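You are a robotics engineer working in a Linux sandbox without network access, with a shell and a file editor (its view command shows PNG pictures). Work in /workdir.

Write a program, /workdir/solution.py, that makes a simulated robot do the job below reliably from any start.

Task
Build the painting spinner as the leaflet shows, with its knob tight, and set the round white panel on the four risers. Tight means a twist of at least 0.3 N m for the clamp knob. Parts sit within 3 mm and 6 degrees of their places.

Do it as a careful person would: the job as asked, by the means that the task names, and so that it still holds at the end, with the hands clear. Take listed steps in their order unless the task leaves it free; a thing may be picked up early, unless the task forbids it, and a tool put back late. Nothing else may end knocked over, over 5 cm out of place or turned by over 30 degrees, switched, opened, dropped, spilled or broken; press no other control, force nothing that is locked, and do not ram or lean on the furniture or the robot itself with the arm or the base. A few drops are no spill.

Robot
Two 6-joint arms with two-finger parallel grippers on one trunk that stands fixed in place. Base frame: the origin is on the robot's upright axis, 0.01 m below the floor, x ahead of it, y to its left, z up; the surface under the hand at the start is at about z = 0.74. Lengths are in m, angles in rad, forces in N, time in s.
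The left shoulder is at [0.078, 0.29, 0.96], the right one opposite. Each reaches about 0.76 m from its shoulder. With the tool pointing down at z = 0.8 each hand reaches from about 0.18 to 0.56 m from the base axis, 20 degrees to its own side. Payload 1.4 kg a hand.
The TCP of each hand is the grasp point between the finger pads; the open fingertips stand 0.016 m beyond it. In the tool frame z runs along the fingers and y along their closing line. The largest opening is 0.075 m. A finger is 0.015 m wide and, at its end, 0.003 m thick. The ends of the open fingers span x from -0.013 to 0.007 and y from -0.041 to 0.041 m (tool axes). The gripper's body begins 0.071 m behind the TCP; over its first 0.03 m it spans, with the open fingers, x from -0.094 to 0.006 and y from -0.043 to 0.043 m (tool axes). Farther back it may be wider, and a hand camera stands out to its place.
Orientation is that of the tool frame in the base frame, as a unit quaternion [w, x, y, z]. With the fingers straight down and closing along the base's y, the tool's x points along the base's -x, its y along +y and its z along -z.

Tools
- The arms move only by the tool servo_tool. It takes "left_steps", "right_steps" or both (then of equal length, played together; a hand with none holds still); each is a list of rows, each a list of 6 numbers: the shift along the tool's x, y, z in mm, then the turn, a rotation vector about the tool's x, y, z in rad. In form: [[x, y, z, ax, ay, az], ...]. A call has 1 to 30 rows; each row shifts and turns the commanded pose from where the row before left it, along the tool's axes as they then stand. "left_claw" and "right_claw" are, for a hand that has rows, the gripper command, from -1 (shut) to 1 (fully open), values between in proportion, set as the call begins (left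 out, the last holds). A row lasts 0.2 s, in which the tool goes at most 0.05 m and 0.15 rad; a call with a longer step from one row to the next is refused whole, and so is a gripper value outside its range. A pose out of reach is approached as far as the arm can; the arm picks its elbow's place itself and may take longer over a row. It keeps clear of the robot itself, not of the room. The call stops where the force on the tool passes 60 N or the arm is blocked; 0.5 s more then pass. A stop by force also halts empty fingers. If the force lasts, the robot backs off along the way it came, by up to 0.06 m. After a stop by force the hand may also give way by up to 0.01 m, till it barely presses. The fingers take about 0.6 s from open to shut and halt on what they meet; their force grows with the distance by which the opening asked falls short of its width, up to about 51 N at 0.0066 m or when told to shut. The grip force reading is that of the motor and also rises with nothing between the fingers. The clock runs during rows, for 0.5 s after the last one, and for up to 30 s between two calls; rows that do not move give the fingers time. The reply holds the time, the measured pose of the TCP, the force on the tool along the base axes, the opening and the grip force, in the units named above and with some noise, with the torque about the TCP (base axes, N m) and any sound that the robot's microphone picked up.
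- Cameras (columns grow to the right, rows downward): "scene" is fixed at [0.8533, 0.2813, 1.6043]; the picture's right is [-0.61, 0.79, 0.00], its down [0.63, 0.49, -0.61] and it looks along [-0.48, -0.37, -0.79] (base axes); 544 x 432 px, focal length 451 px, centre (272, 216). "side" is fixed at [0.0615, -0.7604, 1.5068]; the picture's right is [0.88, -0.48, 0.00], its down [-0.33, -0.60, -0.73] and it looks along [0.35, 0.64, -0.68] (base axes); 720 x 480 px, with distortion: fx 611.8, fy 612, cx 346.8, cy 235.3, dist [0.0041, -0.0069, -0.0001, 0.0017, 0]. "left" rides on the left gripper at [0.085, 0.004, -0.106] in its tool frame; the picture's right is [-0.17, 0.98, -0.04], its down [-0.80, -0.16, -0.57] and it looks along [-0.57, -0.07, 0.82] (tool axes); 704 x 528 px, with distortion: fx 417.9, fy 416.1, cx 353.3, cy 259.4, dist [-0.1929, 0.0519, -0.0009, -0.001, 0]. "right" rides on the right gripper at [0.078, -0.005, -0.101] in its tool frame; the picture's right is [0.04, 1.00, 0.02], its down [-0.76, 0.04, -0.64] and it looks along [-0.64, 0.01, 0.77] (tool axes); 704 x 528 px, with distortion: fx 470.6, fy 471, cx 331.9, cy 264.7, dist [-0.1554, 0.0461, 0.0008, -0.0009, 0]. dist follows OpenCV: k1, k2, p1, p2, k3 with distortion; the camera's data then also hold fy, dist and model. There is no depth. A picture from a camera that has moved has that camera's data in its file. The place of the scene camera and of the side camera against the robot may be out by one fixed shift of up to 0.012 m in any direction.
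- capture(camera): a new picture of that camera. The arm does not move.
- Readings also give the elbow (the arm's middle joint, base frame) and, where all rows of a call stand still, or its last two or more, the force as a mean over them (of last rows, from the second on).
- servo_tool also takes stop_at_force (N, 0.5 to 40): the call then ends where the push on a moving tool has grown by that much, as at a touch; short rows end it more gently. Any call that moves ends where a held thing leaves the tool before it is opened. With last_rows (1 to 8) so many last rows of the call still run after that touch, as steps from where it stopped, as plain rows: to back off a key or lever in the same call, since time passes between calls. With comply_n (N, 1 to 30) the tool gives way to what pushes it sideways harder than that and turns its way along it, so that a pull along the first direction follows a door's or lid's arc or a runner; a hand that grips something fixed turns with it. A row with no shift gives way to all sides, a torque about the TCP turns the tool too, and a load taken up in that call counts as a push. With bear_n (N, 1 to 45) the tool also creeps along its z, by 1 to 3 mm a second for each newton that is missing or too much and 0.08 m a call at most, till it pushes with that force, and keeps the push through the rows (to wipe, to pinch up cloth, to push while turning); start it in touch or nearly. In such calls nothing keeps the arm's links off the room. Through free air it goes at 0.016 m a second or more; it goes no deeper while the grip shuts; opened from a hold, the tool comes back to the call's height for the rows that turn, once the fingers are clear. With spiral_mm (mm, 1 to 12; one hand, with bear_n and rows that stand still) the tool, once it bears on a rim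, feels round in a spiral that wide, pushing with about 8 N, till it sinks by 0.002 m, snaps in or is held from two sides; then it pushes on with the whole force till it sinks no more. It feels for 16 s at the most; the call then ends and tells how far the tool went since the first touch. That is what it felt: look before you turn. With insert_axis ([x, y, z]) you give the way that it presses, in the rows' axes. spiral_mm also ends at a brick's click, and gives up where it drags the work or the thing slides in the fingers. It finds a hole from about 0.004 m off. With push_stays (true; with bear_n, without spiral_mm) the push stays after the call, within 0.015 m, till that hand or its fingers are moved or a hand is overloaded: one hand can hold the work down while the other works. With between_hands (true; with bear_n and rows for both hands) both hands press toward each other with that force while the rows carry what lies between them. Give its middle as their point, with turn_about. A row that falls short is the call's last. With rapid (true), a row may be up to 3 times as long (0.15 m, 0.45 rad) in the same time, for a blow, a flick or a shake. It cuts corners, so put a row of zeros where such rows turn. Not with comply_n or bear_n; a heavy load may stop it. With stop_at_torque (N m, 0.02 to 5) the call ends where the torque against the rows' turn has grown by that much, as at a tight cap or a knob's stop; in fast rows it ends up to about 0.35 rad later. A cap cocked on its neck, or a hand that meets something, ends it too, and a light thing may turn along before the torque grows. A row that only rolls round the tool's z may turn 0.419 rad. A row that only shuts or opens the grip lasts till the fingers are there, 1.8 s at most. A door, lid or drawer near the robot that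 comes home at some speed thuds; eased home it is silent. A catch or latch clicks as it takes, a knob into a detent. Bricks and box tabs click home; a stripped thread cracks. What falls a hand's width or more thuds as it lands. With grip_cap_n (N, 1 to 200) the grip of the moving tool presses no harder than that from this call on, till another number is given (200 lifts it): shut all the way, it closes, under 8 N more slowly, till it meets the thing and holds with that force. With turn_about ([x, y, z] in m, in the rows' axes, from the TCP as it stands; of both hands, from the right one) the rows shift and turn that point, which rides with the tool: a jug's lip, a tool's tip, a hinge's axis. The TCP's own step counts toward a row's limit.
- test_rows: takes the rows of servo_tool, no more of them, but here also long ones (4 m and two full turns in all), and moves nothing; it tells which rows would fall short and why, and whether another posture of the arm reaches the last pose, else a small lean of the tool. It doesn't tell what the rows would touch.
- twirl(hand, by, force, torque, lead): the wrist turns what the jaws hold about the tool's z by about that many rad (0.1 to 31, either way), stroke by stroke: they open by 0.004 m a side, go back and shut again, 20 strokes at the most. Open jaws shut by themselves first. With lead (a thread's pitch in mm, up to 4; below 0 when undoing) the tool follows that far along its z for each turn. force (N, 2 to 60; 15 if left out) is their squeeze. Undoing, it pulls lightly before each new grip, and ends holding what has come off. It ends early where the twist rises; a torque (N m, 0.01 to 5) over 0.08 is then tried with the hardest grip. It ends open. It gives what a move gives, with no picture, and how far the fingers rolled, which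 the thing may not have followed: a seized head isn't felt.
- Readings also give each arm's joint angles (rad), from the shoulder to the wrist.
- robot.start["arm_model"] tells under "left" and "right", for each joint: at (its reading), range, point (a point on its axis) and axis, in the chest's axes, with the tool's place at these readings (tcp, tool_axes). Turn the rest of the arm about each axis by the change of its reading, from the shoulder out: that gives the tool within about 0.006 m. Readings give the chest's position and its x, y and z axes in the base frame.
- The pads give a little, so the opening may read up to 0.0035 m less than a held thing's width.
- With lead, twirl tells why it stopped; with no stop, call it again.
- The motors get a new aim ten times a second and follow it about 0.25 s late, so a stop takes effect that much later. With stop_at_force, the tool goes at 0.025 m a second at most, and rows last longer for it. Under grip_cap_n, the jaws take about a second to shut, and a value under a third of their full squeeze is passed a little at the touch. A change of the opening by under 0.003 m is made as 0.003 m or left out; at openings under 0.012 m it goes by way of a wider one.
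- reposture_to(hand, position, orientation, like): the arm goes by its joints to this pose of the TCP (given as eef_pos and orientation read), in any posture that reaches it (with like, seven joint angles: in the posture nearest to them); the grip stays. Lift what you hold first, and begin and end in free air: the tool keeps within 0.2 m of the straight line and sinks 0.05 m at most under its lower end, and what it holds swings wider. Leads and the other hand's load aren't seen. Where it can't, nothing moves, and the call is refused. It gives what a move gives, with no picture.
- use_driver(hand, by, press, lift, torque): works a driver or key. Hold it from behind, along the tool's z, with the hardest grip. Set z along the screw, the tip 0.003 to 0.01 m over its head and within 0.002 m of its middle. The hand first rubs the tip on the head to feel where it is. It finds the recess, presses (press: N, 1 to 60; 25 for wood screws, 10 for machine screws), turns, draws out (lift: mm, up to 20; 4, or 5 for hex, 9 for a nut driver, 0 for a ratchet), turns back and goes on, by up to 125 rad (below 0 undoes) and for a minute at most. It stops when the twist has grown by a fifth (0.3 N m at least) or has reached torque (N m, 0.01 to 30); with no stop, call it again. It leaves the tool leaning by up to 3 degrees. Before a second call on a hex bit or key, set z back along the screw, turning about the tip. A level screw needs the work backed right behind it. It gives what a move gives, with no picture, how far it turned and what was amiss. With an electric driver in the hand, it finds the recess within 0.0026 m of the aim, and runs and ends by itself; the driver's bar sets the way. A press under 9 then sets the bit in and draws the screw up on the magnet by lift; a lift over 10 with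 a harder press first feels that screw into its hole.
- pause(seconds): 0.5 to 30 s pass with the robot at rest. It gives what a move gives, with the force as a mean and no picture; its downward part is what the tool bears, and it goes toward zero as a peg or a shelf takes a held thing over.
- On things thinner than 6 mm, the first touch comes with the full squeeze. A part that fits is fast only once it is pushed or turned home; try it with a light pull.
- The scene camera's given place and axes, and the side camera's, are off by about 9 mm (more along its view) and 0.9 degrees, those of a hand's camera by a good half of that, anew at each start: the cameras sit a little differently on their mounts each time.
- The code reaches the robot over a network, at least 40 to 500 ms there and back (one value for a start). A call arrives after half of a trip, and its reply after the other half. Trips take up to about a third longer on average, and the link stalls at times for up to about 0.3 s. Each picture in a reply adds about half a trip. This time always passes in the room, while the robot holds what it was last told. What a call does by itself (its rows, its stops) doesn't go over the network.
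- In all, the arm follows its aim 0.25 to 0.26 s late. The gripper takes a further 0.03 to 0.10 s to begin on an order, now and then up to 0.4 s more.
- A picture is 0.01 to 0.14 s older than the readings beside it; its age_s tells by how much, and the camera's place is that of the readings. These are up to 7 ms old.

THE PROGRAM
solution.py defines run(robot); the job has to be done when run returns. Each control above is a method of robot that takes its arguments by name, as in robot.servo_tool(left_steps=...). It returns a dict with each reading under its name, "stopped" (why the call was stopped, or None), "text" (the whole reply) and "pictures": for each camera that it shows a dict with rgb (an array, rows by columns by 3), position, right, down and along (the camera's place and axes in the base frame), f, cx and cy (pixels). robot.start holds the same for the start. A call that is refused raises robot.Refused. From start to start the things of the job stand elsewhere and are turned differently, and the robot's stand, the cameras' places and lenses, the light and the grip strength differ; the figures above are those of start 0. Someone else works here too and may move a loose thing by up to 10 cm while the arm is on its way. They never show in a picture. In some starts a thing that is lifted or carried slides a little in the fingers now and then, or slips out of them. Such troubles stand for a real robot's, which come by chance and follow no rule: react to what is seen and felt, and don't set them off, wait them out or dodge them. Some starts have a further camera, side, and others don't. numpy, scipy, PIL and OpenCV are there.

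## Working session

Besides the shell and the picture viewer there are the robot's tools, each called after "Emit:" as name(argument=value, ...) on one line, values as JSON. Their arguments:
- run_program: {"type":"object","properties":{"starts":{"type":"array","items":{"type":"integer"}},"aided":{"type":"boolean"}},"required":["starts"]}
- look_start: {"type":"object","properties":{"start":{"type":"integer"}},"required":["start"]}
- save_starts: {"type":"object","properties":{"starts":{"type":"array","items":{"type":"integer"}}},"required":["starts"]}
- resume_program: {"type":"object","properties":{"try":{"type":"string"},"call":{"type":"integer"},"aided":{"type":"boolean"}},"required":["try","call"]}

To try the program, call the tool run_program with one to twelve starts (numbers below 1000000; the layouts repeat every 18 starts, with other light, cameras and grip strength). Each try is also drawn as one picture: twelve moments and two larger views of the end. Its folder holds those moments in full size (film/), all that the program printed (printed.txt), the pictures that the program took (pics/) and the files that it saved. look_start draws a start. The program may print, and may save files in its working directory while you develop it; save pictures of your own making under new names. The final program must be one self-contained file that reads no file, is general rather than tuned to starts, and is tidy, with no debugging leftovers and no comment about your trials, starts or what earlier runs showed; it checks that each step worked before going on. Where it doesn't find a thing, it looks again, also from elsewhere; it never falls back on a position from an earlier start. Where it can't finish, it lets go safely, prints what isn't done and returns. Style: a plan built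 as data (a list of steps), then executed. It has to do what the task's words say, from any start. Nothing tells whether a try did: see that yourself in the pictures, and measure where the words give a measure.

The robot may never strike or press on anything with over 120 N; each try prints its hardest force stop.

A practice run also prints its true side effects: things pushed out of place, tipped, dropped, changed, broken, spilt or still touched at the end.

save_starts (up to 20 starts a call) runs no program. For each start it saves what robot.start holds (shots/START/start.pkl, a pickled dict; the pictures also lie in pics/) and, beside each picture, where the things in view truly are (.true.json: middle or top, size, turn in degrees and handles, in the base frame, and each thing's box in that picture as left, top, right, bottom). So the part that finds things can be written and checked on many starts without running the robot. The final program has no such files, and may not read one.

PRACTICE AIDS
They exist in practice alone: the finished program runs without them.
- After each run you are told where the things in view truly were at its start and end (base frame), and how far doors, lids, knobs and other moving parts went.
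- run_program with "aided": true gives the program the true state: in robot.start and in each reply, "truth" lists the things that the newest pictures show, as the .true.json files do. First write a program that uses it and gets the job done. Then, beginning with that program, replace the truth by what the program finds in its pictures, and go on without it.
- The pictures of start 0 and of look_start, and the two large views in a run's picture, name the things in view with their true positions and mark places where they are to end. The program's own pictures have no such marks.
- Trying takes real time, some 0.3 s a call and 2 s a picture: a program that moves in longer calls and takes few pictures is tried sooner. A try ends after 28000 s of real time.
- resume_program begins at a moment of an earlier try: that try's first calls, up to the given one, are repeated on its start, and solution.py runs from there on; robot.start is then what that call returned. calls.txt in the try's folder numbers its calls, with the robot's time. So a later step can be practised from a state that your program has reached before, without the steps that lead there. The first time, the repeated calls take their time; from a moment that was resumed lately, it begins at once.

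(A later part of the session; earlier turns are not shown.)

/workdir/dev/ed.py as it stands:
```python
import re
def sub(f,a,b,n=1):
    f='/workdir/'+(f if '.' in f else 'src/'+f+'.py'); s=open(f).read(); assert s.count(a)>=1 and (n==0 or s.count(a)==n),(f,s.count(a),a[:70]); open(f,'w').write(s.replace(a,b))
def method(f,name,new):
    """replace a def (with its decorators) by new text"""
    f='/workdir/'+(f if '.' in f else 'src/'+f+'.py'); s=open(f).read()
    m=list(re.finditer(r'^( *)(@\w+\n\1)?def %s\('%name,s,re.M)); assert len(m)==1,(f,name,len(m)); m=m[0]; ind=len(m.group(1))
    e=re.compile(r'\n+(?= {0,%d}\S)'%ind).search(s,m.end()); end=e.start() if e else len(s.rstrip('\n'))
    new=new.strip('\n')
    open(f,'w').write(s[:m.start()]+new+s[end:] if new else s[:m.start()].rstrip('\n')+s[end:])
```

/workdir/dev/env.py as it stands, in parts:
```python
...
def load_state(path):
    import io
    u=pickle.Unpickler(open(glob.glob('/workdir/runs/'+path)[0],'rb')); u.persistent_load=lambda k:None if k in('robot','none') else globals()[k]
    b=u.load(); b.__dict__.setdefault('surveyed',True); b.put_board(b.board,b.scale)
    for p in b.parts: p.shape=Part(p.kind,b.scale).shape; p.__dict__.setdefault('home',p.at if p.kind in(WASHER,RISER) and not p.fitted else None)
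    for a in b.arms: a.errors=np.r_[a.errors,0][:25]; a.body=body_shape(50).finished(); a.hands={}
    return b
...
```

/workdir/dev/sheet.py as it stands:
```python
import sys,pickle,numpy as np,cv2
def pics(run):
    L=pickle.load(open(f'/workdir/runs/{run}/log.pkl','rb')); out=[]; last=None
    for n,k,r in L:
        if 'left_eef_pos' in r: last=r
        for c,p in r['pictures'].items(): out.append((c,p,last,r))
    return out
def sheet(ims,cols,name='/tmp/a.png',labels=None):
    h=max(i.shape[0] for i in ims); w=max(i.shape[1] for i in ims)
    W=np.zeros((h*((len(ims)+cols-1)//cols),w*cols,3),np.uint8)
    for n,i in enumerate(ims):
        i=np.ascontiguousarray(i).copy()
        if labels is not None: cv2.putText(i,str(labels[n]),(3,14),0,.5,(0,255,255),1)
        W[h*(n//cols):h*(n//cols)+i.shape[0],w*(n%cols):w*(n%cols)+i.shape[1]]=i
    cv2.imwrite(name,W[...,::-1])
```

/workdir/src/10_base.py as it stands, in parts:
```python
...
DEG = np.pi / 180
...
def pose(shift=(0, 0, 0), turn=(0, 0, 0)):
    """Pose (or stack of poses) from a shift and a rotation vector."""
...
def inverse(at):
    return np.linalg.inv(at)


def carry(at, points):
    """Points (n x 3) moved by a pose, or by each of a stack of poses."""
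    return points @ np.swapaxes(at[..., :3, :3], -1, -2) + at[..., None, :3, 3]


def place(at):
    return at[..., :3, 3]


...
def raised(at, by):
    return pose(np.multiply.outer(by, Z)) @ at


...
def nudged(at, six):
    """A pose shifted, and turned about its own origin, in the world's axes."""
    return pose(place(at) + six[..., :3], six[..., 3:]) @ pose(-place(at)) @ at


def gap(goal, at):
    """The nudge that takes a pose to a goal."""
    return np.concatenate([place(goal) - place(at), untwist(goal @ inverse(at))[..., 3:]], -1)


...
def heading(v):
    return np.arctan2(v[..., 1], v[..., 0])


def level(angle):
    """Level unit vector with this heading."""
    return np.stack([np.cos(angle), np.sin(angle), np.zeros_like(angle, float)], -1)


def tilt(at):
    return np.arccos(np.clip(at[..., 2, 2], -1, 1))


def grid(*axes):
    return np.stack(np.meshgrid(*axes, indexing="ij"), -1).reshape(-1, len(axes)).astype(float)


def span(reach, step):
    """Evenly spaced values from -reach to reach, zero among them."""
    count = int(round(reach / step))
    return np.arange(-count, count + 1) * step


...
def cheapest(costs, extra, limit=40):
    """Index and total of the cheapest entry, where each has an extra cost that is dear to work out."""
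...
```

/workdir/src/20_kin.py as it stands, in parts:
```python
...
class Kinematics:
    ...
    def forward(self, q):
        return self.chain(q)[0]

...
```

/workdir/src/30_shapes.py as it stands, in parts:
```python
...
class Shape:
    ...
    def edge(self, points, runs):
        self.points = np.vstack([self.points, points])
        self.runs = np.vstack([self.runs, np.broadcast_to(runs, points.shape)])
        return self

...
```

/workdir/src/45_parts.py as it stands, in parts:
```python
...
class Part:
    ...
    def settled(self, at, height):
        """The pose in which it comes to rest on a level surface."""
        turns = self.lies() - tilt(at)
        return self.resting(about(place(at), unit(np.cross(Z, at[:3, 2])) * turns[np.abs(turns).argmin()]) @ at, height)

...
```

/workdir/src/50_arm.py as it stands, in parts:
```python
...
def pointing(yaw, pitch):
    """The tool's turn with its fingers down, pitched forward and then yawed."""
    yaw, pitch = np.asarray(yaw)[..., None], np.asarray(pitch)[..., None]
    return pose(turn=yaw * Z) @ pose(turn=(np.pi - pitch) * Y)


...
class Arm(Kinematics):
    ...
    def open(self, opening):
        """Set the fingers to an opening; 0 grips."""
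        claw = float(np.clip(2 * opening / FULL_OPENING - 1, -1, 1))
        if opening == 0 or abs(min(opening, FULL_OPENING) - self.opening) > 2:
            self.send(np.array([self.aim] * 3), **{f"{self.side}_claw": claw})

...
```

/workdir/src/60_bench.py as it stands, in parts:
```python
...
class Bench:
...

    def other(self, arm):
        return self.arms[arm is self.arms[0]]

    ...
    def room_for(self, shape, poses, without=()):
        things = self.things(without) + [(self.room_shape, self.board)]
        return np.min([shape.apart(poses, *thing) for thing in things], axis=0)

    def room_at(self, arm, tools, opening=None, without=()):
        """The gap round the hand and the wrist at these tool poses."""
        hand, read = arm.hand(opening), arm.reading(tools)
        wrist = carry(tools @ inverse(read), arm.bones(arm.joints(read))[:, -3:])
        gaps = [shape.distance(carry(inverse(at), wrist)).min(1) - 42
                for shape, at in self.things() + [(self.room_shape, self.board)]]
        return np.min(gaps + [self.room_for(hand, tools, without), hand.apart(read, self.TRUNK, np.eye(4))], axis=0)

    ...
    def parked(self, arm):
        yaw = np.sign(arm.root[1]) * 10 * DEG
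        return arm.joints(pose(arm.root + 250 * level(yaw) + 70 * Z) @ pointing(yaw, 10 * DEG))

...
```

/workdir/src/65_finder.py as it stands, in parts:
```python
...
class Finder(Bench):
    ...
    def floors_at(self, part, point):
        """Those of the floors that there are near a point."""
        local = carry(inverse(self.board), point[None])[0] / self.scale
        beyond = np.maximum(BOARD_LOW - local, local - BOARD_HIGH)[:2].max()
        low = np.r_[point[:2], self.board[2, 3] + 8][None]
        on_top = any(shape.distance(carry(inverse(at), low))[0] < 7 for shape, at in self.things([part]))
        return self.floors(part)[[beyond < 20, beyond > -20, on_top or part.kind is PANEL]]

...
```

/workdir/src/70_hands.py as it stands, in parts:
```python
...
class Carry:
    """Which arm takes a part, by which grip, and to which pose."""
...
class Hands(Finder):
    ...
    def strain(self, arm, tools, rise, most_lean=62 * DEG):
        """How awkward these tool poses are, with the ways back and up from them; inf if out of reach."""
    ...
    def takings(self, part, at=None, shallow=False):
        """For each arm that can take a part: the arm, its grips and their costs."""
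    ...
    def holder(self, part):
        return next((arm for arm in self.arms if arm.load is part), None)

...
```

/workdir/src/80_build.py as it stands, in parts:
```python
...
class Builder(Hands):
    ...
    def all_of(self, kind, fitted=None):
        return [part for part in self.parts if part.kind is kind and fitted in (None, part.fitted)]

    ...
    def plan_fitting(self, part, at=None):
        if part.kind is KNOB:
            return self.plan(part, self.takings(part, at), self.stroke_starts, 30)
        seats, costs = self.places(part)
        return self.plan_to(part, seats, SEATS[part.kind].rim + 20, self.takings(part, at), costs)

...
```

```bash
cd /workdir && W=170 dev/tr 045_start228 518 900 "spot\|tie\|foot \|CHECK\|rotor" | head -60; sed -n 1,215p src/80_build.py
```

```text
518 fit#76 found washer sc .52 n303 [415.2 211.4 745.3] tilt .0 [True] ['wa(408 221 741 y-106 t0)']
518 fetch washer plan_detour 26.23
518 fetch washer plan_turning 26.23
518 fetch washer plan_clearing 26.23
518 fetch washer plan_drag 11.24
521 fit#77 confirm washer sc .59 n100 [415. 211.1 745.2] tilt .0 [-.25 -.28 -.01] [.59]
525 sink 1.90 0 [.05 .68 1.98] [-.5 .1 .1]
526 sink -1.60 0 [.15 .2 -.1] [-.5 .4 3.4]
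527 sink -5.10 0 [.05 .41 -.62] [-.6 -.5 10.6]
536 fit#78 found washer sc .51 n303 [411.5 208.6 745.3] tilt .0 [True] ['wa(405 218 741 y-106 t0)']
536 fetch washer plan_detour 26.30
536 fetch washer plan_turning 26.30
536 fetch washer plan_clearing 26.30
536 fetch washer plan_drag 11.26
539 fit#79 confirm washer sc .61 n99 [411.3 208.3 745.3] tilt .0 [-.15 -.26 0.] [.61]
543 sink 1.43 0 [-.41 -.03 1.08] [-1.1 .5 .7]
544 sink -2.07 0 [-.2 .19 -.23] [-2. -.1 5.2]
545 sink -5.57 2.16 [-.83 -.01 -.99] [-2.2 .2 15.6]
554 fit#80 found washer sc .50 n302 [408.9 209.2 745.2] tilt .0 [True] ['wa(402 218 741 y-106 t0)']
554 TROUBLE put the washer on the stud there is no way to bring the washer to its place ['fit_part', 'fetch']
561 fetch washer plan_detour 24.62
561 fetch washer plan_turning 24.62
561 fetch washer plan_clearing 24.62
561 fetch washer plan_drag 11.35
565 fit#81 confirm washer sc .56 n100 [409.3 209.3 745.2] tilt .0 [.34 .11 -0.] [.56]
569 sink 1.55 0 [.13 .74 1.18] [.4 -.2 1.4]
570 sink -1.95 0 [-.09 .13 -.13] [.3 2. 5.2]
571 sink -5.45 2.16 [-.24 .18 -.63] [-.2 1.4 13.1]
587 fit#82 found washer sc .51 n504 [415.9 285.7 745.3] tilt .0 [True] ['wa(408 294 741 y-105 t0)']
587 fetch washer plan_detour 24.36
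587 fetch washer plan_turning 24.36
587 fetch washer plan_clearing 24.36
587 fetch washer plan_drag 11.36
590 fit#83 confirm washer sc .58 n100 [416.2 285.4 745.3] tilt .0 [.24 -.29 -.01] [.58]
594 sink 1.97 0 [0. -.82 1.78] [-.5 .4 .7]
595 sink -1.53 0 [-.28 -.29 -.22] [-.8 -.2 6.2]
596 sink -5.03 0 [-.51 -.2 -.6] [1.6 -1. 11.]
605 fit#84 found washer sc .50 n303 [414.1 289.8 745.3] tilt .0 [True] ['wa(406 298 741 y-105 t0)']
605 fetch washer plan_detour 23.11
605 fetch washer plan_turning 23.11
605 fetch washer plan_clearing 23.11
605 fetch washer plan_drag 11.25
608 fit#85 confirm washer sc .60 n99 [414.2 289.4 745.3] tilt .0 [.15 -.39 -.01] [.6]
612 sink 2.09 0 [.81 -.37 .96] [.7 .4 1.2]
613 sink -1.41 0 [.64 .26 -.13] [.7 1.3 6.6]
614 sink -4.91 0 [.25 -.3 -.98] [-1.6 1.1 12.3]
615 sink -8.41 7.43 [-.24 -.51 -1.52] [1. 2.1 20.1]
624 fit#86 found washer sc .50 n303 [411.3 286.5 745.3] tilt .0 [True] ['wa(403 296 741 y-106 t0)']
624 fetch washer plan_detour 22.65
624 fetch washer plan_turning 22.65
624 fetch washer plan_clearing 22.65
624 fetch washer plan_drag 11.28
627 fit#87 confirm washer sc .55 n100 [411.1 287.3 745.3] tilt .0 [-.21 .82 0.] [.55]
631 sink .67 0 [.81 -.18 1.42] [-1. -.4 .3]
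632 sink -2.83 0 [.8 -.27 -.11] [-1.7 .8 4.6]
633 sink -6.33 2.96 [.31 -.28 -.61] [2.5 0. 14.2]
642 fit#88 found washer sc .51 n303 [409. 287.9 745.3] tilt .0 [True] ['wa(401 298 741 y-106 t0)']
642 fetch washer plan_detour 21.87
642 fetch washer plan_turning 21.87
642 fetch washer plan_clearing 21.87


# ---------------------------------------------------------------- building

@dataclass
class Seat:
    """Where a part goes, at the kit's full size."""
    kind: Kind
    height: float  # of its middle over the board
    rim: float  # how far above that it first meets its spindle, stud or hole
    give: float = 0  # how far that gives way under a light push
    short: float = 0  # how far above its seat it is let go, to keep the fingers clear


SEATS = {seat.kind: seat for seat in (
    Seat(COLLAR, 31, 65), Seat(BEARING, 45, 49), Seat(SHIELD, 56, 37), Seat(HUB, 92, 27), Seat(ARM, 106, 24),
    Seat(WASHER, 114.5, 10, short=3), Seat(KNOB, 124.5, 7.5), Seat(RISER, 127.5, 11, give=7), Seat(PANEL, 145, 14))}
FEELING = np.vstack([np.zeros((2, 3)), 1.6 * level(np.arange(5) * 144 * DEG)])  # where a part is tried, round its seat
TIGHT, AIMED_TWIST = .4, .55  # N m on the knob: the least that is accepted, and what is aimed at
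ON_STUD = 10  # up to this height over its seat, the upper arm stays on the stud
PANEL_BITE = 16  # how far the tool's grasp point lies inside the panel's rim


class Builder(Hands):
    """The steps of the leaflet."""

    knob_turned = knob_twist = 0.
    panel_taken_at = None
    panel_doubted = False  # a look at the panel's edge may mislead, so a second look from above overrules it

    # ---- the spinner

    def all_of(self, kind, fitted=None):
        return [part for part in self.parts if part.kind is kind and fitted in (None, part.fitted)]

    def stack(self):
        """The foot with all that is fitted to it."""
        return [part for part in self.parts if part.fitted or part.kind is FOOT]

    def rotor(self):
        return [part for part in self.parts if part.fitted and part.kind in (HUB, ARM, RISER)]

    def on_axis(self, height):
        """The pose on the spindle's axis at this height, turned with the hub."""
        yaw = heading(self.all_of(HUB)[0].at[:3, 0]) if self.rotor() else 0.
        return pose([*place(self.all_of(FOOT)[0].at)[:2], self.board[2, 3] + height * self.scale], yaw * Z)

    def note_turn(self, angle, parts=()):
        """Note that the rotor, or only some parts of it, have turned."""
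        turn = about(place(self.on_axis(0)), angle * Z)
        for part in parts or self.rotor():
            part.at = turn @ part.at

    def joined(self, parts, height):
        """Several parts as one shape, with its pose on the spindle's axis."""
        frame, shape = self.on_axis(height), Shape()
        for part in parts:
            shape.join(part.shape, inverse(frame) @ part.at)
        return shape.finished(), frame

    def sight_foot(self, views, reach):
        """Note where the foot has slid to, if it is in sight."""
        stack = self.stack()
        shape, frame = self.joined(stack[:1] if self.rotor() else stack, 10)
        others = self.in_sight(stack[:1] if self.rotor() else stack)
        slid = scan(views, shape, [frame], level_shifts(reach, 1.5), others)[0]
        found = best_fit(views, shape, [frame, slid], leeway([2, 2, .3], .1), others)
        trace("foot", found.score, found.count, gap(found.at, frame)[:3])  # dev
        if found.count < 80:
            return
        if found.score < .3:
            raise Trouble("the spinner's foot is not where it was")
        for part in stack:
            part.at = pose((place(found.at) - place(frame)) * [1, 1, 0]) @ part.at

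    def sight_turn(self, parts, views, degrees, play):
        """Note by about which of some angles these parts have turned; they may seem shifted by some play."""
        (shape, frame), others = self.joined(parts, 106), self.in_sight(parts)
        turned = scan(views, shape, frame @ rolls(Z, degrees), level_shifts(play, 1.5), others)[0]
        found = best_fit(views, shape, [frame, turned], leeway(play / 3, [.1, .1, 4]), others)
        trace("rotor", len(parts), found.score, found.count, gap(found.at, frame) * [1, 1, 1, 57, 57, 57], true_of("hub"))  # dev
        if found.evidence < .15:
            raise Trouble("the spinner is not as expected")
        self.note_turn(gap(found.at, frame)[5], parts)

    def sight_spinner(self, views, reach=12):
        """Note how the spinner stands, and correct the poses of the cameras and hands by what they see of it."""
        self.sight_foot(views, reach)
        if self.rotor():
            self.sight_turn(self.rotor(), views, span(90 if len(self.rotor()) == 2 else 45, 1.5), 1.5)
        (shape, frame), others = self.joined(self.stack(), 80), self.in_sight(self.stack())
        for view in views:
            aside = scan([view], shape, [frame], level_shifts(8, .7) @ view.at[:3, :3].T, others)[0]
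            freedom = lever(view.at, frame) @ leeway(1.5, .4)
            fits = [fit([view], shape, guess, freedom, (*wide, 4, 3, 2, 1.5), others, frame)
                    for guess, wide in ((frame, ()), (frame, (14, 10, 7)), (aside, (7,)))]
            found = max(fits, key=lambda each: each.score)
            trace("  tie", view.arm.side, found.score, found.count, gap(found.at, frame) * [1, 1, 1, 57, 57, 57])  # dev
            view.at = frame @ inverse(found.at) @ view.at
            if view.read is view.arm.read:
                view.arm.trim = gap(view.at @ inverse(view.arm.lens), view.arm.truly(view.read))
        for spoke in self.all_of(ARM, True) if len(views) > 1 else ():
            risers = [riser for riser in self.all_of(RISER, True) if abs((inverse(spoke.at) @ riser.at)[1, 3]) < 30]
            with suppress(Trouble):
                self.sight_turn([spoke, *risers], views, span(4, .5), .3)

    def find_spinner(self):
        """Look from several sides where the spinner stands; gives the pictures."""
        foot, *fitted = self.stack()
        views = self.look_from_sides(place(self.board if foot.lost else foot.at) + 30 * Z, 330)
        if not foot.lost:
            with suppress(Trouble):
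                self.sight_spinner(views, 25)
                return views
        before = foot.at
        for part in fitted:
            part.lost = True
        try:
            self.search(foot)
        finally:
            for part in fitted:
                part.at, part.lost = pose((place(foot.at) - place(before)) * [1, 1, 0]) @ part.at, False
        views = self.look_from_sides(place(foot.at) + 30 * Z, 330)
        self.sight_spinner(views)
        return views

    def refresh(self, part, views):
        if part.fitted:
            self.sight_spinner(views)
        else:
            super().refresh(part, views)

    def plan_spin(self, angle):
        """How to turn the rotor: by the knob, or before that is on, by an arm or the hub."""
        handle = (self.all_of(KNOB, True) or self.all_of(ARM, True) or self.all_of(HUB))[0]
        grips, drawbacks = handle.grips()
        grips, drawbacks = grips.reshape(-1, 4, 4), np.repeat(drawbacks, grips.shape[1])
        poses = about(place(self.on_axis(0)), np.linspace(0, angle, 4)[:, None] * Z) @ handle.at
        plans = [Carry()]
        for arm in self.arms:
            index, cost = cheapest(drawbacks + self.strain(arm, poses[:, None] @ grips, 35).max(0),
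                                   lambda i: self.squeeze(arm, handle, handle.at, grips[i])[0])
            if index and not arm.load:
                plans.append(Carry(cost, handle, arm, grips[index], poses[-1]))
        return min(plans)

    def spin(self, angle):
        plan = self.plan_spin(angle)
        if not plan:
            raise Trouble("there is no way to turn the spinner")
        arm, handle = plan.arm, plan.part
        trace("spin", angle / DEG, arm.side, plan.cost)  # dev
        self.reach_for(handle, arm, plan.grip)
        arm.open(0)
        arm.circle(arm.at, place(self.on_axis(0)), angle)
        self.note_turn(angle)
        arm.open(handle.width(plan.grip) + SPREADS[0])
        arm.glide(raised(arm.at, 35))
        self.sight_spinner([self.look(arm)])

    def with_best_turn(self, planner, angles):
        """A plan; first the rotor is turned, in one go or two, where that makes it much easier."""
        best, spins = planner(), []
        least = best.cost - 1.5
        for angle in np.outer(angles, (-DEG, DEG)).flat if self.rotor() else ():
            if best.cost > EASY - 1.5:
                self.note_turn(angle)
                plan, pieces = planner(), [angle] if abs(angle) < 100 * DEG else [angle / 2] * 2
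                self.note_turn(-angle)
                if plan.cost < least and self.plan_spin(pieces[0]):
                    best, spins, least = plan, pieces, plan.cost
        for angle in spins:
            self.spin(angle)
        return planner() if spins else best

    # ---- fitting a part

    def places(self, part):
        """The poses in which a part would sit right, and what speaks against each."""
        seat = self.on_axis(SEATS[part.kind].height)
        if part.kind is HUB:
            turns = np.arange(0, 360, 10)
            best = heading(place(seat) - self.nearer_arm(place(seat)).root) / DEG + 45
            return seat @ rolls(Z, turns), np.abs(wrap(turns - best, 90)) / 20
        if part.kind is ARM:
            slots = seat @ rolls(Z, (0, 90, 180, 270))
            lower = [each for each in self.all_of(ARM, True) if each is not part]
            return (slots[np.abs(slots[:, :3, 0] @ lower[0].at[:3, 0]) < .5] @ FLIP if lower else slots), 0.
        if part.kind is RISER:
            holes = [pose(place(seat) + sign * ARM_HOLES[1] * self.scale * spoke.at[:3, 0])
                     for spoke, sign in product(self.all_of(ARM), (-1, 1))]
            return np.concatenate([part.turns(hole) for hole in holes if all(
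                norm(place(hole) - place(riser.at)) > 30 for riser in self.all_of(RISER, True))]), 0.
        return part.turns(seat), 0.

    def plan_fitting(self, part, at=None):
        if part.kind is KNOB:
            return self.plan(part, self.takings(part, at), self.stroke_starts, 30)
        seats, costs = self.places(part)
        return self.plan_to(part, seats, SEATS[part.kind].rim + 20, self.takings(part, at), costs)

    def search(self, part):
        """A part that was lost near the spinner may have fallen onto it."""
        if part.kind is not FOOT and part.at is not None and norm((place(part.at) - place(self.on_axis(0)))[:2]) < 160:
            part.lost = True
            views, seat = self.find_spinner(), SEATS[part.kind]
            poses = self.places(part)[0][::24 if part.kind.sides == 24 else 1]
            if part.kind is ARM:
                yaw, pitch, roll = np.vstack([grid(span(9, 3), [0], (0, 90)), grid(span(3, 3), span(42, 2), [0])]).T
                poses = np.concatenate(poses[:len(poses) // 2, None] @ rolls(Z, yaw) @ rolls(Y, pitch) @ rolls(X, roll))
            shifts = grid(span(12, 2), span(12, 2), np.arange(0, seat.rim + 4, 2))
            guesses = scan(views, part.shape, poses, shifts, self.things())[:3]
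            found = best_fit(views, part.shape, guesses, leeway(3, 6), self.things())
            trace_fit("fallen", views, part, found)  # dev
            if found.evidence > .3 and found.witnesses >= 2:
```

```bash
cd /workdir && W=150 dev/tr 045_start228 643 1900 "spot\|tie\|foot \|CHECK\|rotor\|plan_\|sink" | head -50; sed -n 216,300p src/80_build.py
```

```text
645 fit#89 confirm washer sc .54 n99 [409. 289.3 745.3] tilt .0 [-.02 1.35 -.01] [.54]
660 fit#90 found washer sc .51 n303 [405.5 286.1 745.3] tilt .0 [True] ['wa(398 295 741 y-105 t0)']
660 TROUBLE put the washer on the stud there is no way to bring the washer to its place ['fit_part', 'fetch']
671 fit#91 confirm washer sc .43 n99 [406.2 286. 745.3] tilt .0 [.7 -.05 -0.] [.43]
687 fit#92 found washer sc .51 n303 [405.2 288.8 745.3] tilt .0 [True] ['wa(397 297 741 y-105 t0)']
690 fit#93 confirm washer sc .46 n99 [405.3 287.9 745.3] tilt .0 [.12 -.86 -.01] [.46]
707 fit#94 found washer sc .53 n303 [405.3 292. 745.3] tilt .0 [True] ['wa(397 301 741 y-105 t0)']
710 fit#95 confirm washer sc .44 n100 [405.4 290.6 745.3] tilt .0 [.12 -1.43 -0.] [.44]
725 fit#96 found washer sc .51 n303 [408.1 303.7 745.2] tilt .0 [True] ['wa(400 312 741 y-105 t0)']
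728 fit#97 confirm washer sc .59 n100 [408.5 303. 745.2] tilt .0 [.41 -.69 -.01] [.59]
743 fit#98 found washer sc .52 n303 [406. 295.1 745.3] tilt .0 [True] ['wa(398 304 741 y-105 t0)']
746 fit#99 confirm washer sc .52 n96 [405.9 293.3 745.3] tilt .0 [-.08 -1.78 -.01] [.52]
761 fit#100 found washer sc .56 n302 [400.7 262.4 745.2] tilt .0 [True] ['wa(393 271 741 y-105 t0)']
761 TROUBLE put the washer on the stud there is no way to bring the washer to its place ['fit_part', 'fetch']
772 fit#101 confirm washer sc .46 n100 [400.1 261.4 745.2] tilt .0 [-.56 -.92 -0.] [.46]
781 ODD [('heard', 'thud, thud')]
788 fit#102 found washer sc .48 n257 [455.5 61.8 780.2] tilt 39.2 [True] ['wa(82 337 11 y77 t0)']
788 take washer right 5.67 lean 27.41 32.00
793 fit#103 confirm washer sc .10 n99 [449.4 63.9 780.2] tilt 39.2 [-6.13 2.09 -0.] [.23]
793 TROUBLE put the washer on the stud the washer is not where it was ['fit_part', 'take', 'reach_for', 'approach', 'refresh', 'refresh']
816 fit#104 found washer sc .43 n500 [467.1 47.8 774.2] tilt 3.8 [True] ['wa(82 337 11 y77 t0)']
816 take washer right 4.30 lean 36.28 40.00
821 fit#105 confirm washer sc .40 n98 [461.5 47.6 774.2] tilt 3.8 [-5.59 -.24 0.] [.29]
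825 gripped .00 28.14 [-.61 -.89 .63 0 0. -.01]
825 TROUBLE put the washer on the stud the fingers missed the washer ['fit_part', 'take', 'close_on']
889 fit#106 confirm washer sc .10 n501 [556.7 163.9 773.4] tilt .0 [-6.03 -1.57 .01] [.12]
889 fit#107 found washer sc .61 n259 [755.1 -227.1 753.] tilt 30.5 [True] ['wa(82 337 11 y77 t0)']
889 TROUBLE put the washer on the stud there is no way to bring the washer to its place ['fit_part', 'fetch']
896 TROUBLE put the washer on the stud there is no way to bring the washer to its place ['fit_part', 'fetch']
903 TROUBLE put the washer on the stud there is no way to bring the washer to its place ['fit_part', 'fetch']
                part.at, part.lost = found.at, False
                return
        super().search(part)

    def next_part(self, kind):
        """The loose part of this kind to fit next.

        That is the one in the hand, an arm that lies the right way up, or the farthest riser, which needs most room.
        """
        parts = self.all_of(kind, False)
        if self.all_of(FOOT)[0].lost:
            self.find_spinner()
        for part in parts:
            if part.lost:
                self.search(part)
        return max(parts, key=lambda part: (bool(self.holder(part)), part.at[0, 3] if kind is RISER else
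                                            part.at[2, 2] * (1 if len(parts) > 1 else -1)))

    def fetch(self, kind):
        """A plan that takes a part to its seat. A part that lies awkwardly is first made easier to take."""
        for _ in range(5):
            part = self.next_part(kind)
            turns = {RISER: (20, 40, 60, 80, 10, 30, 50, 70, 90), ARM: (25, 45)}.get(kind, ())
            plan = self.with_best_turn(lambda: self.plan_fitting(part), turns)
            if kind is RISER and not plan:
                risers = [part] if self.holder(part) else self.all_of(RISER, False)
                plan = self.with_best_turn(lambda: min(map(self.plan_fitting, risers)), range(5, 181, 5))
            for bearable, planner in ((12 if kind is RISER else EASY, self.plan_detour), (15, self.plan_turning),
                                      (10, self.plan_clearing), (15, self.plan_drag)):
                if plan.cost > bearable:
                    plan = min(plan, planner(part))
                    trace("fetch", kind.name, planner.__name__, plan.cost)  # dev
            plan = plan or self.with_best_turn(lambda: self.plan_detour(part), (25, 45))
            if not plan:
                break
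            if not plan.action:
                return plan
            plan.action(plan)
        raise Trouble(f"there is no way to bring the {kind.name} to its place")

    def plan_detour(self, part):
        """How to put a part where it is easier to take to its seat, or at least more nearly upright."""
        return self.plan_aside(part, lambda at: min(
            self.plan_fitting(part, at).cost, 25 + 5 * tilt(at) * (not part.kind.reversible)))

    def plan_turning(self, part):
        """How to turn an arm over that lies the wrong way up. That has to be done anyway, so it counts as easy."""
        seats = self.places(part)[0]
        wrong = part.kind is ARM and dot(part.at[:3, 2], seats[0, :3, 2]) < .7
        plan = self.plan_pass(part, seats) if wrong else Carry()
        return plan and replace(plan, cost=EASY)

    def plan_clearing(self, part):
        """How to make room for taking a part by putting a neighbour aside."""
        def onward(at):
            before, other.at = other.at, at
            cost = min(self.plan_fitting(part).cost, self.plan_detour(part).cost, 40 if apart < 30 else np.inf)
            other.at = before
            return cost

        plans = [Carry()]
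        for other in [] if self.holder(part) else self.parts:
            if other is not part and other.kind.tips and other.kind is not RISER and not (other.fitted or other.lost):
                apart = other.shape.apart(other.at[None], part.shape, part.at, 120.)[0]
                if apart < 120:
                    plans.append(self.plan_aside(other, onward))
        return min(plans)

    def look_at_load(self, arm):
        return [self.look(each, at_load=True) for each in (arm, self.other(arm))]

    def line_up(self, arm, goal):
        """See the spinner and the held part with both cameras; gives the part's goal as it now stands."""
        views, before = self.look_at_load(arm), self.on_axis(0)
        self.sight_spinner(views)
        if not self.sight_load(arm, views):
            arm.grip_is_bad = True
            raise Trouble(f"the {arm.load.kind.name} is not in the fingers as expected")
        goal = self.on_axis(0) @ inverse(before) @ goal
        if arm.load.kind is RISER:
            holes = place(self.places(arm.load)[0])
            goal[:3, 3] = holes[norm(holes - place(goal), axis=1).argmin()]
        trace("lined", gap(arm.load_at, goal)[:3], true_of(arm.load.kind.name.split()[-1], arm.load_at), true_of("foot"), true_of("hub"))  # dev
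        return goal
```

View /workdir/runs/045_start228/film.png

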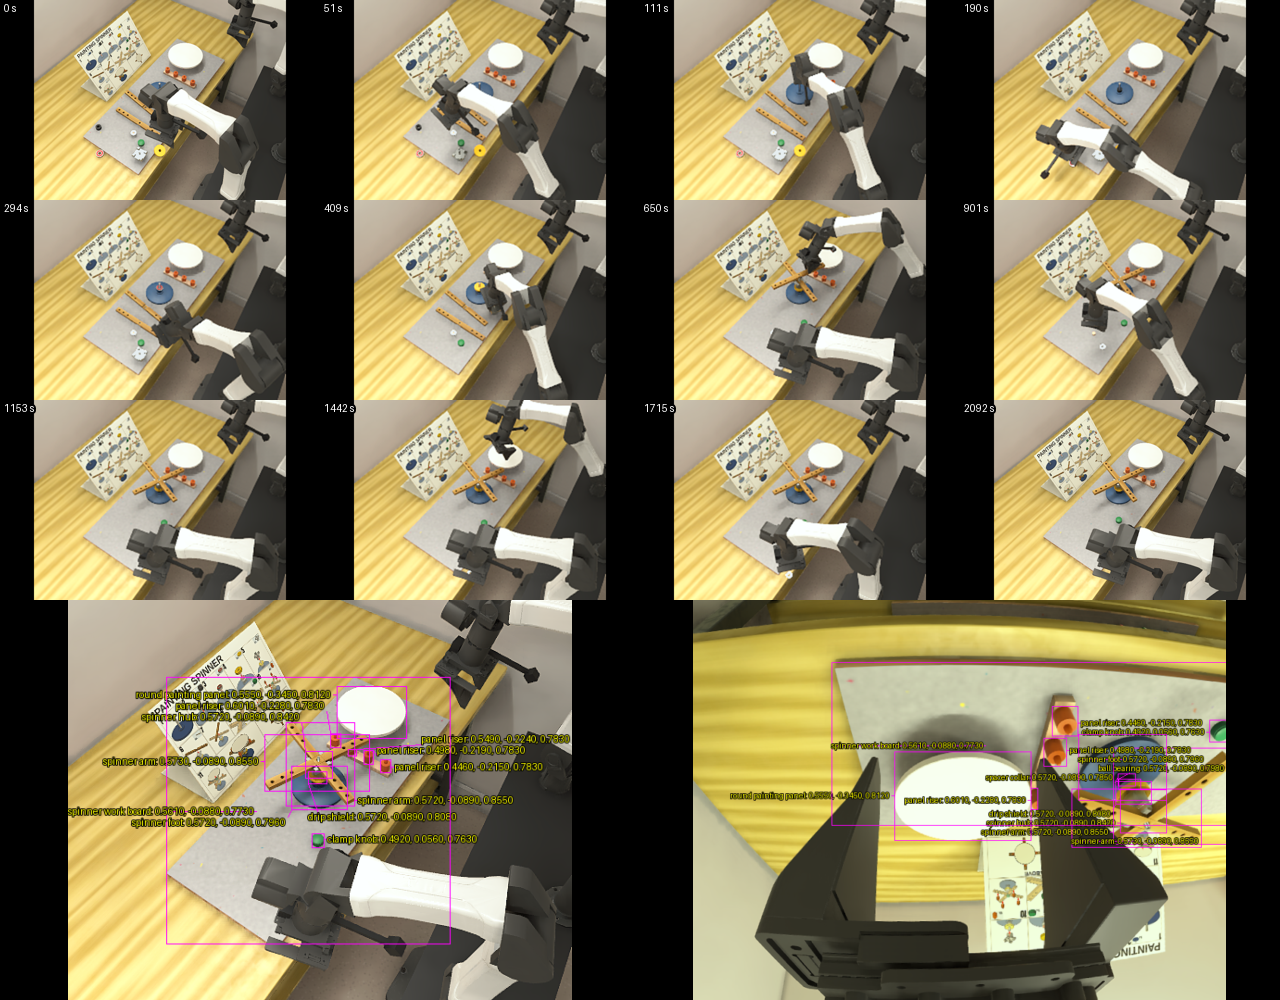

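```bash
cd /workdir && sed -n '/^BOARD_LOW/,$p' src/30_shapes.py; cat src/45_parts.py
```

```text
BOARD_LOW, BOARD_HIGH = np.array([-180, -430, -16]), np.array([160, 430, 0])
FOOT_RADIUS, BOSS_TOP, SPINDLE_TOP = 75, 23, 88
HUB_PLATE, HUB_HEIGHT = 38, 62
ARM_HOLES, ARM_HEIGHT = (78, 106, 134), 14
RISER_PEG, RISER_SHOULDER, RISER_HEIGHT = 11, 37, 51
RACK_HOLES = np.array([[-37 + 55 * i, -144.6, 4] for i in (-1.5, -.5, .5, 1.5)])
WASHER_PEG = np.array([-39.5, 280, 14])
PANEL_STAND = 55


def board_shape():
    shape = Shape(9).box(BOARD_LOW, BOARD_HIGH, outlined=False)
    top = grid(*zip(BOARD_LOW[:2], BOARD_HIGH[:2]), [0])[[0, 1, 3, 2]]
    for a, b in zip(top, np.roll(top, 1, 0)):
        shape.line(a, b)
    shape.box(RACK_HOLES[0] + [-22, -13, -4], RACK_HOLES[-1] + [22, 13, 11])
    return shape.cone(9, 0, 9, WASHER_PEG[2], WASHER_PEG[:2], outlined=False)


def foot_shape():
    shape = Shape(3.5).drum(FOOT_RADIUS, 0, 10).cone(FOOT_RADIUS, 10, 20, 17.3, outlined=False)
    return shape.drum(20, 17.3, BOSS_TOP).cone(5.9, BOSS_TOP, 5.9, SPINDLE_TOP - 1.6).circle(4.3, SPINDLE_TOP)


def room_shape(scale, clutter):
    """The table, raised by the height of what may lie on it unseen, and the leaflet behind the board."""
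    shape = Shape().box((-600, -900, -100), (600, 1200, BOARD_LOW[2] + clutter), outlined=False)
    leaflet = [grid((x, 400), (-210, 210), [z]) for x, z in ((188, -16), (290, 300))]
    return shape.solid(np.vstack(leaflet)).finished(scale)


def trunk_shape():
    """The beam that bears the arms, with the distance that the robot keeps from it, and the space by the wall."""
    shape = Shape(25).box((-160, -470, 775), (160, 470, 885))
    return shape.box((-300, -1000, 0), (1000, -800, 1500), outlined=False).finished()


def ring_shape(radius, height, *marks):
    shape = Shape(max(1.8, radius / 22)).drum(radius, 0, height)
    for mark, z in product(marks, (0, height)):
        shape.circle(mark, z)
    return shape


def hub_shape():
    shape = Shape().cone(18, 0, 18, 33).circle(18, 0).box((-26, -26, 33), (26, 26, HUB_PLATE))
    square = np.array([X + Y, Y - X, -X - Y, X - Y])
    for post in 19.35 * square:
        low, high, cap = (post + half * square + z * Z for half, z in ((6.65, HUB_PLATE), (6.65, 44.5), (4.65, 47.3)))
        shape.solid(np.vstack([low, high, cap]))
        for i in range(4):
            shape.line(low[i], high[i]).line(high[i], high[i - 1]).line(cap[i], cap[i - 1])
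            if norm((low[i] + low[i - 1])[:2] / 2) < norm(post):
                shape.line(low[i], low[i - 1])
    shape.spacing = 1.5
    return shape.cone(3.8, HUB_PLATE, 3.8, HUB_HEIGHT).circle(3, HUB_HEIGHT)


def arm_shape():
    """An arm with its notch up."""
    shape = Shape(4).box((12.5, -12, 0), (150, 12, ARM_HEIGHT)).box((-150, -12, 0), (-12.5, 12, ARM_HEIGHT))
    shape.box((-13, -12, 0), (13, 12, ARM_HEIGHT / 2)).circle(4.3, 0).circle(4.3, ARM_HEIGHT / 2)
    for x, sign, z in product(ARM_HOLES, (-1, 1), (0, ARM_HEIGHT)):
        shape.circle(4.3, z, sign * x)
    return shape


def knob_shape():
    shape = Shape(1.8).cone(16, 0, 16, 11.3).cone(16, 11.3, 15.5, 14.5).cone(15.5, 14.5, 5, 17, outlined=False)
    return shape.circle(16, 0).circle(15.5, 14.5).circle(4.5, 0)


def riser_shape():
    shape = Shape(2).drum(13, RISER_PEG, RISER_SHOULDER).cone(3.5, 0, 4, RISER_PEG, outlined=False)
    return shape.cone(5, RISER_SHOULDER, 5, 43).cone(5, 43, 2, RISER_HEIGHT)


# A finger in the tool's axes, its pad at y = 0, and the edges of it that its camera sees.
FINGER = np.array([[-44, 0, -39], [-8.2, 0, 14.6], [4.8, 0, 15.9], [6.1, 2.5, 15.5],
                   [8.8, 5.75, -15.2], [11.35, 15.4, -44.9], [12.3, 0, -59.5]])
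FINGER_EDGES = ((0, 1), (1, 2), (2, 3), (3, 4), (4, 5), (2, 6))
# Its sections from the end to the heel: least and greatest x, thickness, and z.
FINGER_SECTIONS = ((-6, 6, 2.6, 15.8), (-33.5, 8.8, 5.8, -15.2), (-58, 10.8, 13.5, -39), (-93, 11.8, 20, -51),
                   (-93, 13, 22.2, -66))
PAD = np.array([-1, 0, 11])  # the middle of the pads' ends
FULL_OPENING = 75


def body_shape(opening):
    """The gripper without its fingers, with its camera and the camera's bracket."""
    half = max(46, opening / 2 + 23)
    shape = Shape().box((-97, -half, -100), (18, half, -65), outlined=False)
    shape.cone(35, -200, 35, -100, (-44, 0), outlined=False).box((-20, -7, -128), (84, 7, -112), outlined=False)
    return shape.solid(carry(pose((84, 0, -120), -40 * DEG * Y), grid(*[(-12, 12)] * 3)))


def throat_shape():
    """The space between the fingers, behind their ends."""
    shape, sections = Shape(2), FINGER_SECTIONS[1::3]
    for x0, x1, _, z in sections:
        shape.line((x0, -20, z), (x0, 20, z))
    return shape.solid(np.vstack([grid((x0, x1), (-20, 20), [z]) for x0, x1, _, z in sections])).finished()


def hand_shape(opening):
    shape = body_shape(opening)
    for sign in (-1, 1):
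        def spread(points):
            return (points + opening / 2 * Y) * [1, sign, 1]
        for a, b in FINGER_EDGES:
            shape.line(*spread(FINGER[[a, b]]))
        sections = [spread(grid((x0, x1), (0, thick), [z])) for x0, x1, thick, z in FINGER_SECTIONS]
        shape.solid(np.vstack(sections[:2])).solid(np.vstack(sections[1:3])).solid(np.vstack(sections[2:]))
    return shape.finished()



# ---------------------------------------------------------------- parts

FLIP = pose(turn=np.pi * X)
Tints = namedtuple("Tints", "red green blue edges corners")  # of a spot; its colours are taken against the board's


@dataclass(eq=False)
class Kind:
    """What a part is like, at the kit's full size."""
    name: str
    shape: object  # makes its Shape
    colour: object  # how like it a spot is, from its Tints
    tips: tuple = ()  # heights of the fingertips over its underside when it is held
    sides: int = 24  # in how many turns about its axis it looks the same
    reversible: bool = False  # whether both faces are alike


FOOT = Kind("foot", foot_shape, lambda t: t.blue - t.red)
COLLAR = Kind("spacer collar", lambda: ring_shape(14, 16, 7), lambda t: -t.red, (3.5,), reversible=True)
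BEARING = Kind("ball bearing", lambda: ring_shape(19, 12, 7, 9.7, 15.8),
               lambda t: t.red - t.green - np.abs(t.green - t.blue) / 2 + t.edges, (2.5,), reversible=True)
SHIELD = Kind("drip shield", lambda: ring_shape(28, 10, 6.5),
              lambda t: 2 * t.green - t.blue - t.red, (2,), reversible=True)
HUB = Kind("hub", hub_shape, lambda t: (t.corners + t.edges) * ramp(np.abs(t.red - t.blue), .5, .15), (28,), sides=4)
ARM = Kind("spinner arm", arm_shape, lambda t: t.edges, (2.5,), sides=2)
WASHER = Kind("washer", lambda: ring_shape(15, 3, 4.5), HUB.colour, (-2.5, -.5), reversible=True)
KNOB = Kind("clamp knob", knob_shape, lambda t: t.green - np.maximum(t.red, t.blue), (2.5,))
RISER = Kind("riser", riser_shape, lambda t: t.red - t.green, (18,))
PANEL = Kind("panel", lambda: ring_shape(100, 12), lambda t: t.blue, reversible=True)


def rolls(axis, degrees):
    """Poses that turn about an axis."""
    return pose(turn=np.multiply.outer(np.array(degrees) * DEG, axis))


class Part:
    """One part of the kit. Its frame is in its middle, z along its axis."""

    def __init__(self, kind, scale):
        self.kind, self.scale = kind, scale
        shape = kind.shape()
        self.height = np.vstack(shape.solids)[:, 2].max() * scale
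        self.shape = shape.finished(scale, self.height / scale / 2)
        self.at = None  # where it was seen last
        self.home = None  # its pose in its holder, if it has one
        self.lost = True  # whether it has to be looked for
        self.fitted = False  # whether it sits in its place on the spinner

    def width(self, grip):
        """The width between the fingers, which lie along one of the part's axes or on its round side."""
        sizes = np.ptp(self.shape.corners, axis=0)
        return sizes[np.abs(grip[:3, 1]).argmax()]

    def resting(self, at, height):
        """These poses, raised or lowered till the part stands at a height."""
        return raised(at, height - carry(at, self.shape.corners)[..., 2].min(-1))

    def lies(self):
        """The tilts at which it may rest on a level surface."""
        return np.array({HUB: (0, 76), ARM: (0, 180), RISER: (90,)}.get(self.kind, (0, 90, 180))) * DEG

    def steady_lean(self):
        """How far it may lean when it is let go, and still settle as meant."""
        return .5 * np.arctan2(2 * self.shape.corners[:, 1].max(), self.height)

    def settled(self, at, height):
        """The pose in which it comes to rest on a level surface."""
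        turns = self.lies() - tilt(at)
        return self.resting(about(place(at), unit(np.cross(Z, at[:3, 2])) * turns[np.abs(turns).argmin()]) @ at, height)

    def grips(self, shallow=False):
        """Poses of the tool in this part's frame, those in a row alike but for a turn; and each row's drawback.

        Shallow grips take the part by its upper rim, with the fingers' lowest corners.
        """
        faces = (0, 90, 180, 270) if self.kind is ARM else (0,) if self.kind is HUB else (0, 180)
        offsets = (-70, -48, 48, 70) if self.kind is ARM else (0,)
        heights = np.add(self.kind.tips, (4.5, 6)) if shallow else self.kind.tips
        face, pitch, offset, tips = grid(faces, span(88, 8), offsets, heights).T
        tools = pose(offset[:, None] * X) @ pointing(0 * pitch, pitch * DEG) @ pose(-PAD)
        if shallow:
            tools = pose(np.outer(pitch.clip(-16, 0) / 5, X)) @ tools
        tools = raised(tools, tips * self.scale - carry(tools, FINGER[1:3])[..., 2].min(1))
        tools = inverse(self.resting(rolls(X, face), 0)) @ tools
        turns = rolls(Z, np.arange(self.kind.sides) * 360 / self.kind.sides)
        drawbacks = (pitch / 40) ** 2 + np.abs(offset) / 100 + tips - tips[0] + 3 * shallow
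        seen_end_on = (pitch > 44) & (self.kind is ARM)
        return turns @ tools[:, None], drawbacks + 3 * seen_end_on

    def turns(self, at):
        """The poses in which this part looks as in the given one."""
        poses = at @ rolls(Z, np.arange(self.kind.sides) * 360 / self.kind.sides)
        return np.concatenate([poses, poses @ FLIP]) if self.kind.reversible else poses

    def lookalikes(self, at):
        """The poses that a picture may mistake for this one: for an arm, those shifted by one hole."""
        pitch = (ARM_HOLES[1] - ARM_HOLES[0]) * self.scale
        return list(at @ pose(np.outer((-pitch, pitch), X))) if self.kind is ARM else []

    def attitudes(self, yaw):
        """The usual ways for it to lie: flat, and leaning or on its side. A long part lies at about this yaw."""
        if self.kind is ARM:
            turned = rolls(Z, yaw + span(4, 1))[:, None]
            flat = turned @ rolls(X, (0, 90, 180, 270))
            other = turned[::2, None] @ rolls(Y, (-5, 5))[:, None] @ rolls(X, (0, 180))
        elif self.kind is HUB:
            flat, other = rolls(Z, range(0, 90, 6)), rolls(Z, range(0, 360, 8))[:, None] @ rolls(X, (76, 90, 140))
        elif self.kind is RISER:
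            flat, other = (rolls(Z, range(0, 360, 10))[:, None] @ rolls(X, leans) for leans in ((90,), (65, 115)))
        else:
            leans = {FOOT: (12,), PANEL: (12,), WASHER: (10, 35), KNOB: (45, 90, 135)}.get(self.kind, (25, 45, 90))
            flat = rolls(X, (0, 180) if self.kind is KNOB else (0,))
            other = rolls(Z, range(0, 360, 15))[:, None] @ rolls(X, leans)
        return flat.reshape(-1, 4, 4), other.reshape(-1, 4, 4)

    def odd_attitudes(self, yaw):
        """All ways in which it may lean on something."""
        if self.kind is ARM:
            yaws, pitches, leans = grid(yaw + span(6, 2), span(30, 2.5), range(0, 360, 30)).T
            return rolls(Z, yaws) @ rolls(Y, pitches) @ rolls(X, leans)
        step, most = (4, 45) if self.kind in (FOOT, PANEL) else (12, 91 if self.kind.reversible else 180)
        yaws, leans, turns = np.vstack([
            grid(np.arange(0, 360, step / np.sin(lean * DEG)), [lean], range(0, 360 // self.kind.sides, 15))
            for lean in range(step, most, step)]).T
        return rolls(Z, yaws) @ rolls(X, leans) @ rolls(Z, turns)
```

```bash
cd /workdir && python - <<'EOF'
exec(open('/workdir/dev/ed.py').read())
method('70_hands','plan_drag','''
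    def plan_drag(self, part, onward):
        """The easiest way to draw a part along under the shut fingertips, but never toward an edge."""
        if self.holder(part) or abs(part.at[2, 2]) < .99:
            return Carry()
        distance, direction = grid((20, 45, 90), heading(self.board[:3, 0]) + np.arange(8) * 45 * DEG).T
        goals = pose(distance[:, None] * level(direction)) @ part.at
        on_board, ahead = self.beyond_board(place(part.at)) < 0, (inverse(self.board) @ goals)[:, 0, 3]
        safe = ((self.beyond_board(place(goals)) < (-20 if on_board else 50))
                & (ahead > min((inverse(self.board) @ part.at)[0, 3] - 1, self.MAP[0][0] + 20)))
        tools = pointing(*grid(np.arange(24) * 15 * DEG, span(48, 8) * DEG).T) @ pose(-PAD)
        tools = pose(place(part.at)) @ raised(tools, part.height / 2 - carry(tools, FINGER[1:3])[..., 2].min(1))
        grips, plans = inverse(part.at) @ tools, [Carry()]
        for goal in goals[safe]:
            way = nudged(raised(part.at, 3), np.linspace(0, 1, 6)[:, None] * gap(goal, part.at))
            rest = onward(goal) if self.room_for(part.shape, way, [part]).min() > -1.5 else np.inf
            for arm in self.arms if rest < np.inf else ():
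                index, cost = cheapest(self.strain(arm, way[[0, -1], None] @ grips, 35).max(0), lambda i: (
                    0 if self.room_at(arm, way @ grips[i], 0, [part]).min() > 5 else np.inf))
                if index:
                    plans.append(Carry(cost + rest + 8, part, arm, grips[index], goal, self.drag))
        return min(plans)
''')
sub('65_finder','''        local = carry(inverse(self.board), point[None])[0] / self.scale
        beyond = np.maximum(BOARD_LOW - local, local - BOARD_HIGH)[:2].max()
        low = np.r_[point[:2], self.board[2, 3] + 8][None]
''','''        beyond, low = self.beyond_board(point), np.r_[point[:2], self.board[2, 3] + 8][None]
''')
sub('60_bench','''    def other(self, arm):''','''    def beyond_board(self, points):
        """How far points lie outside the board's edge."""
        local = (points - place(self.board)) @ self.board[:3, :3] / self.scale
        return np.maximum(BOARD_LOW - local, local - BOARD_HIGH)[..., :2].max(-1)

    def other(self, arm):''')
sub('80_build','(15, self.plan_drag)','(15, self.plan_dragging)')
sub('80_build','''    def look_at_load(self, arm):''','''    def plan_dragging(self, part):
        """How to draw a part to where it can be taken to its seat, or as a last resort, be taken at all."""
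        def onward(at):
            taking = min((costs.min() for *_, costs in self.takings(part, at)), default=np.inf)
            return min(self.plan_fitting(part, at).cost, 30 + taking) if taking < np.inf else np.inf

        return self.plan_drag(part, onward)

    def look_at_load(self, arm):''')
EOF
ls runs/045_start228/states | sort -n | tr '\n' ' '; grep -n "def restore" -A14 dev/harness.py | cut -c1-200
cat > /tmp/w1.py <<'EOF'
exec(open('/workdir/dev/env.py').read())
b=load_state('045_start228/states/442.pkl'); p=b.all_of(WASHER)[0]
for a in b.arms: a.load=None; a.read=a.aim=a.forward(b.parked(a)); a.trim=np.zeros(6)
p.lost=False; b.unrest=0
def d(pl): return (round(pl.cost,1),pl.arm.side,place(pl.goal).round(),'tilt',round(tilt(pl.goal)/DEG),'lean',round(180-tilt(pl.part.at@pl.grip)/DEG),round(180-tilt(pl.goal@pl.grip)/DEG)) if pl else None
for at in ((575.9,191.3,760.4),(494.8,200.3,760.3),(416,211.7,745.3)):
    p.at=pose(at)
    for f in (b.plan_fitting,b.plan_detour,b.plan_dragging):
        t=time.process_time(); pl=f(p); print(at,f.__name__,d(pl),'%.0fs'%(time.process_time()-t))
        if f==b.plan_detour and pl:
            old=p.at; p.at=p.settled(pl.goal,b.board[2,3]); print('    then',d(b.plan_fitting(p))); p.at=old
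EOF
OMP_NUM_THREADS=1 python /tmp/w1.py
```

```text
43.pkl 76.pkl 155.pkl 169.pkl 223.pkl 276.pkl 312.pkl 425.pkl 442.pkl 554.pkl 660.pkl 761.pkl 793.pkl 825.pkl 889.pkl 896.pkl 903.pkl 41:def restore(robot,blob):
42-    import io,base64,zlib
43-    u=_pk.Unpickler(io.BytesIO(zlib.decompress(base64.b64decode(blob)))); u.persistent_load=lambda k:robot if k=='robot' else None if k=='none' else globals()[k]
44-    b=u.load()
45-    for a in b.arms:
46-        if 'left_eef_pos' in robot.start: old=a.read; a.note(robot.start); trace('restored',gap(old,a.read))
47-    b.put_board(b.board,b.scale)
48-    for a in b.arms: a.body=body_shape(50).finished()
49-    for p in b.parts: p.shape=Part(p.kind,b.scale).shape; p.__dict__.setdefault('home',p.at if p.kind in(WASHER,RISER) and not p.fitted else None)
50-    return b
51-class _Robot:
52-    def __init__(s,r): s.r=r; s.start=r.start; s.Refused=r.Refused; _D.last=r.start
53-    def __getattr__(s,n):
54-        def call(**k):
55-            r=getattr(s.r,n)(**k); _D.calls+=1; _D.t=r.get('time_s',_D.t)
(575.9, 191.3, 760.4) plan_fitting None 2s
(575.9, 191.3, 760.4) plan_detour (np.float64(18.2), 'left', array([454., -31., 773.]), 'tilt', 88, 'lean', 32, 56) 12s
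    then (np.float64(5.2), 'right', array([ 576., -101.,  866.]), 'tilt', 0, 'lean', 42, 48)
(575.9, 191.3, 760.4) plan_dragging (np.float64(41.3), 'left', array([519., 261., 760.]), 'tilt', 0, 'lean', 24, 24) 57s
(494.8, 200.3, 760.3) plan_fitting None 3s
(494.8, 200.3, 760.3) plan_detour (np.float64(18.0), 'left', array([454., -31., 762.]), 'tilt', 8, 'lean', 24, 32) 12s
    then (np.float64(9.1), 'right', array([ 576., -101.,  866.]), 'tilt', 0, 'lean', 32, 32)
(494.8, 200.3, 760.3) plan_dragging (np.float64(17.6), 'left', array([486., 111., 760.]), 'tilt', 0, 'lean', 0, 0) 126s
(416, 211.7, 745.3) plan_fitting None 3s
(416, 211.7, 745.3) plan_detour (np.float64(25.9), 'left', array([454., -31., 771.]), 'tilt', 56, 'lean', 0, 56) 9s
    then (np.float64(5.4), 'right', array([ 576., -101.,  866.]), 'tilt', 0, 'lean', 42, 48)
(416, 211.7, 745.3) plan_dragging (np.float64(17.3), 'left', array([407., 122., 745.]), 'tilt', 0, 'lean', 0, 0) 37s
```

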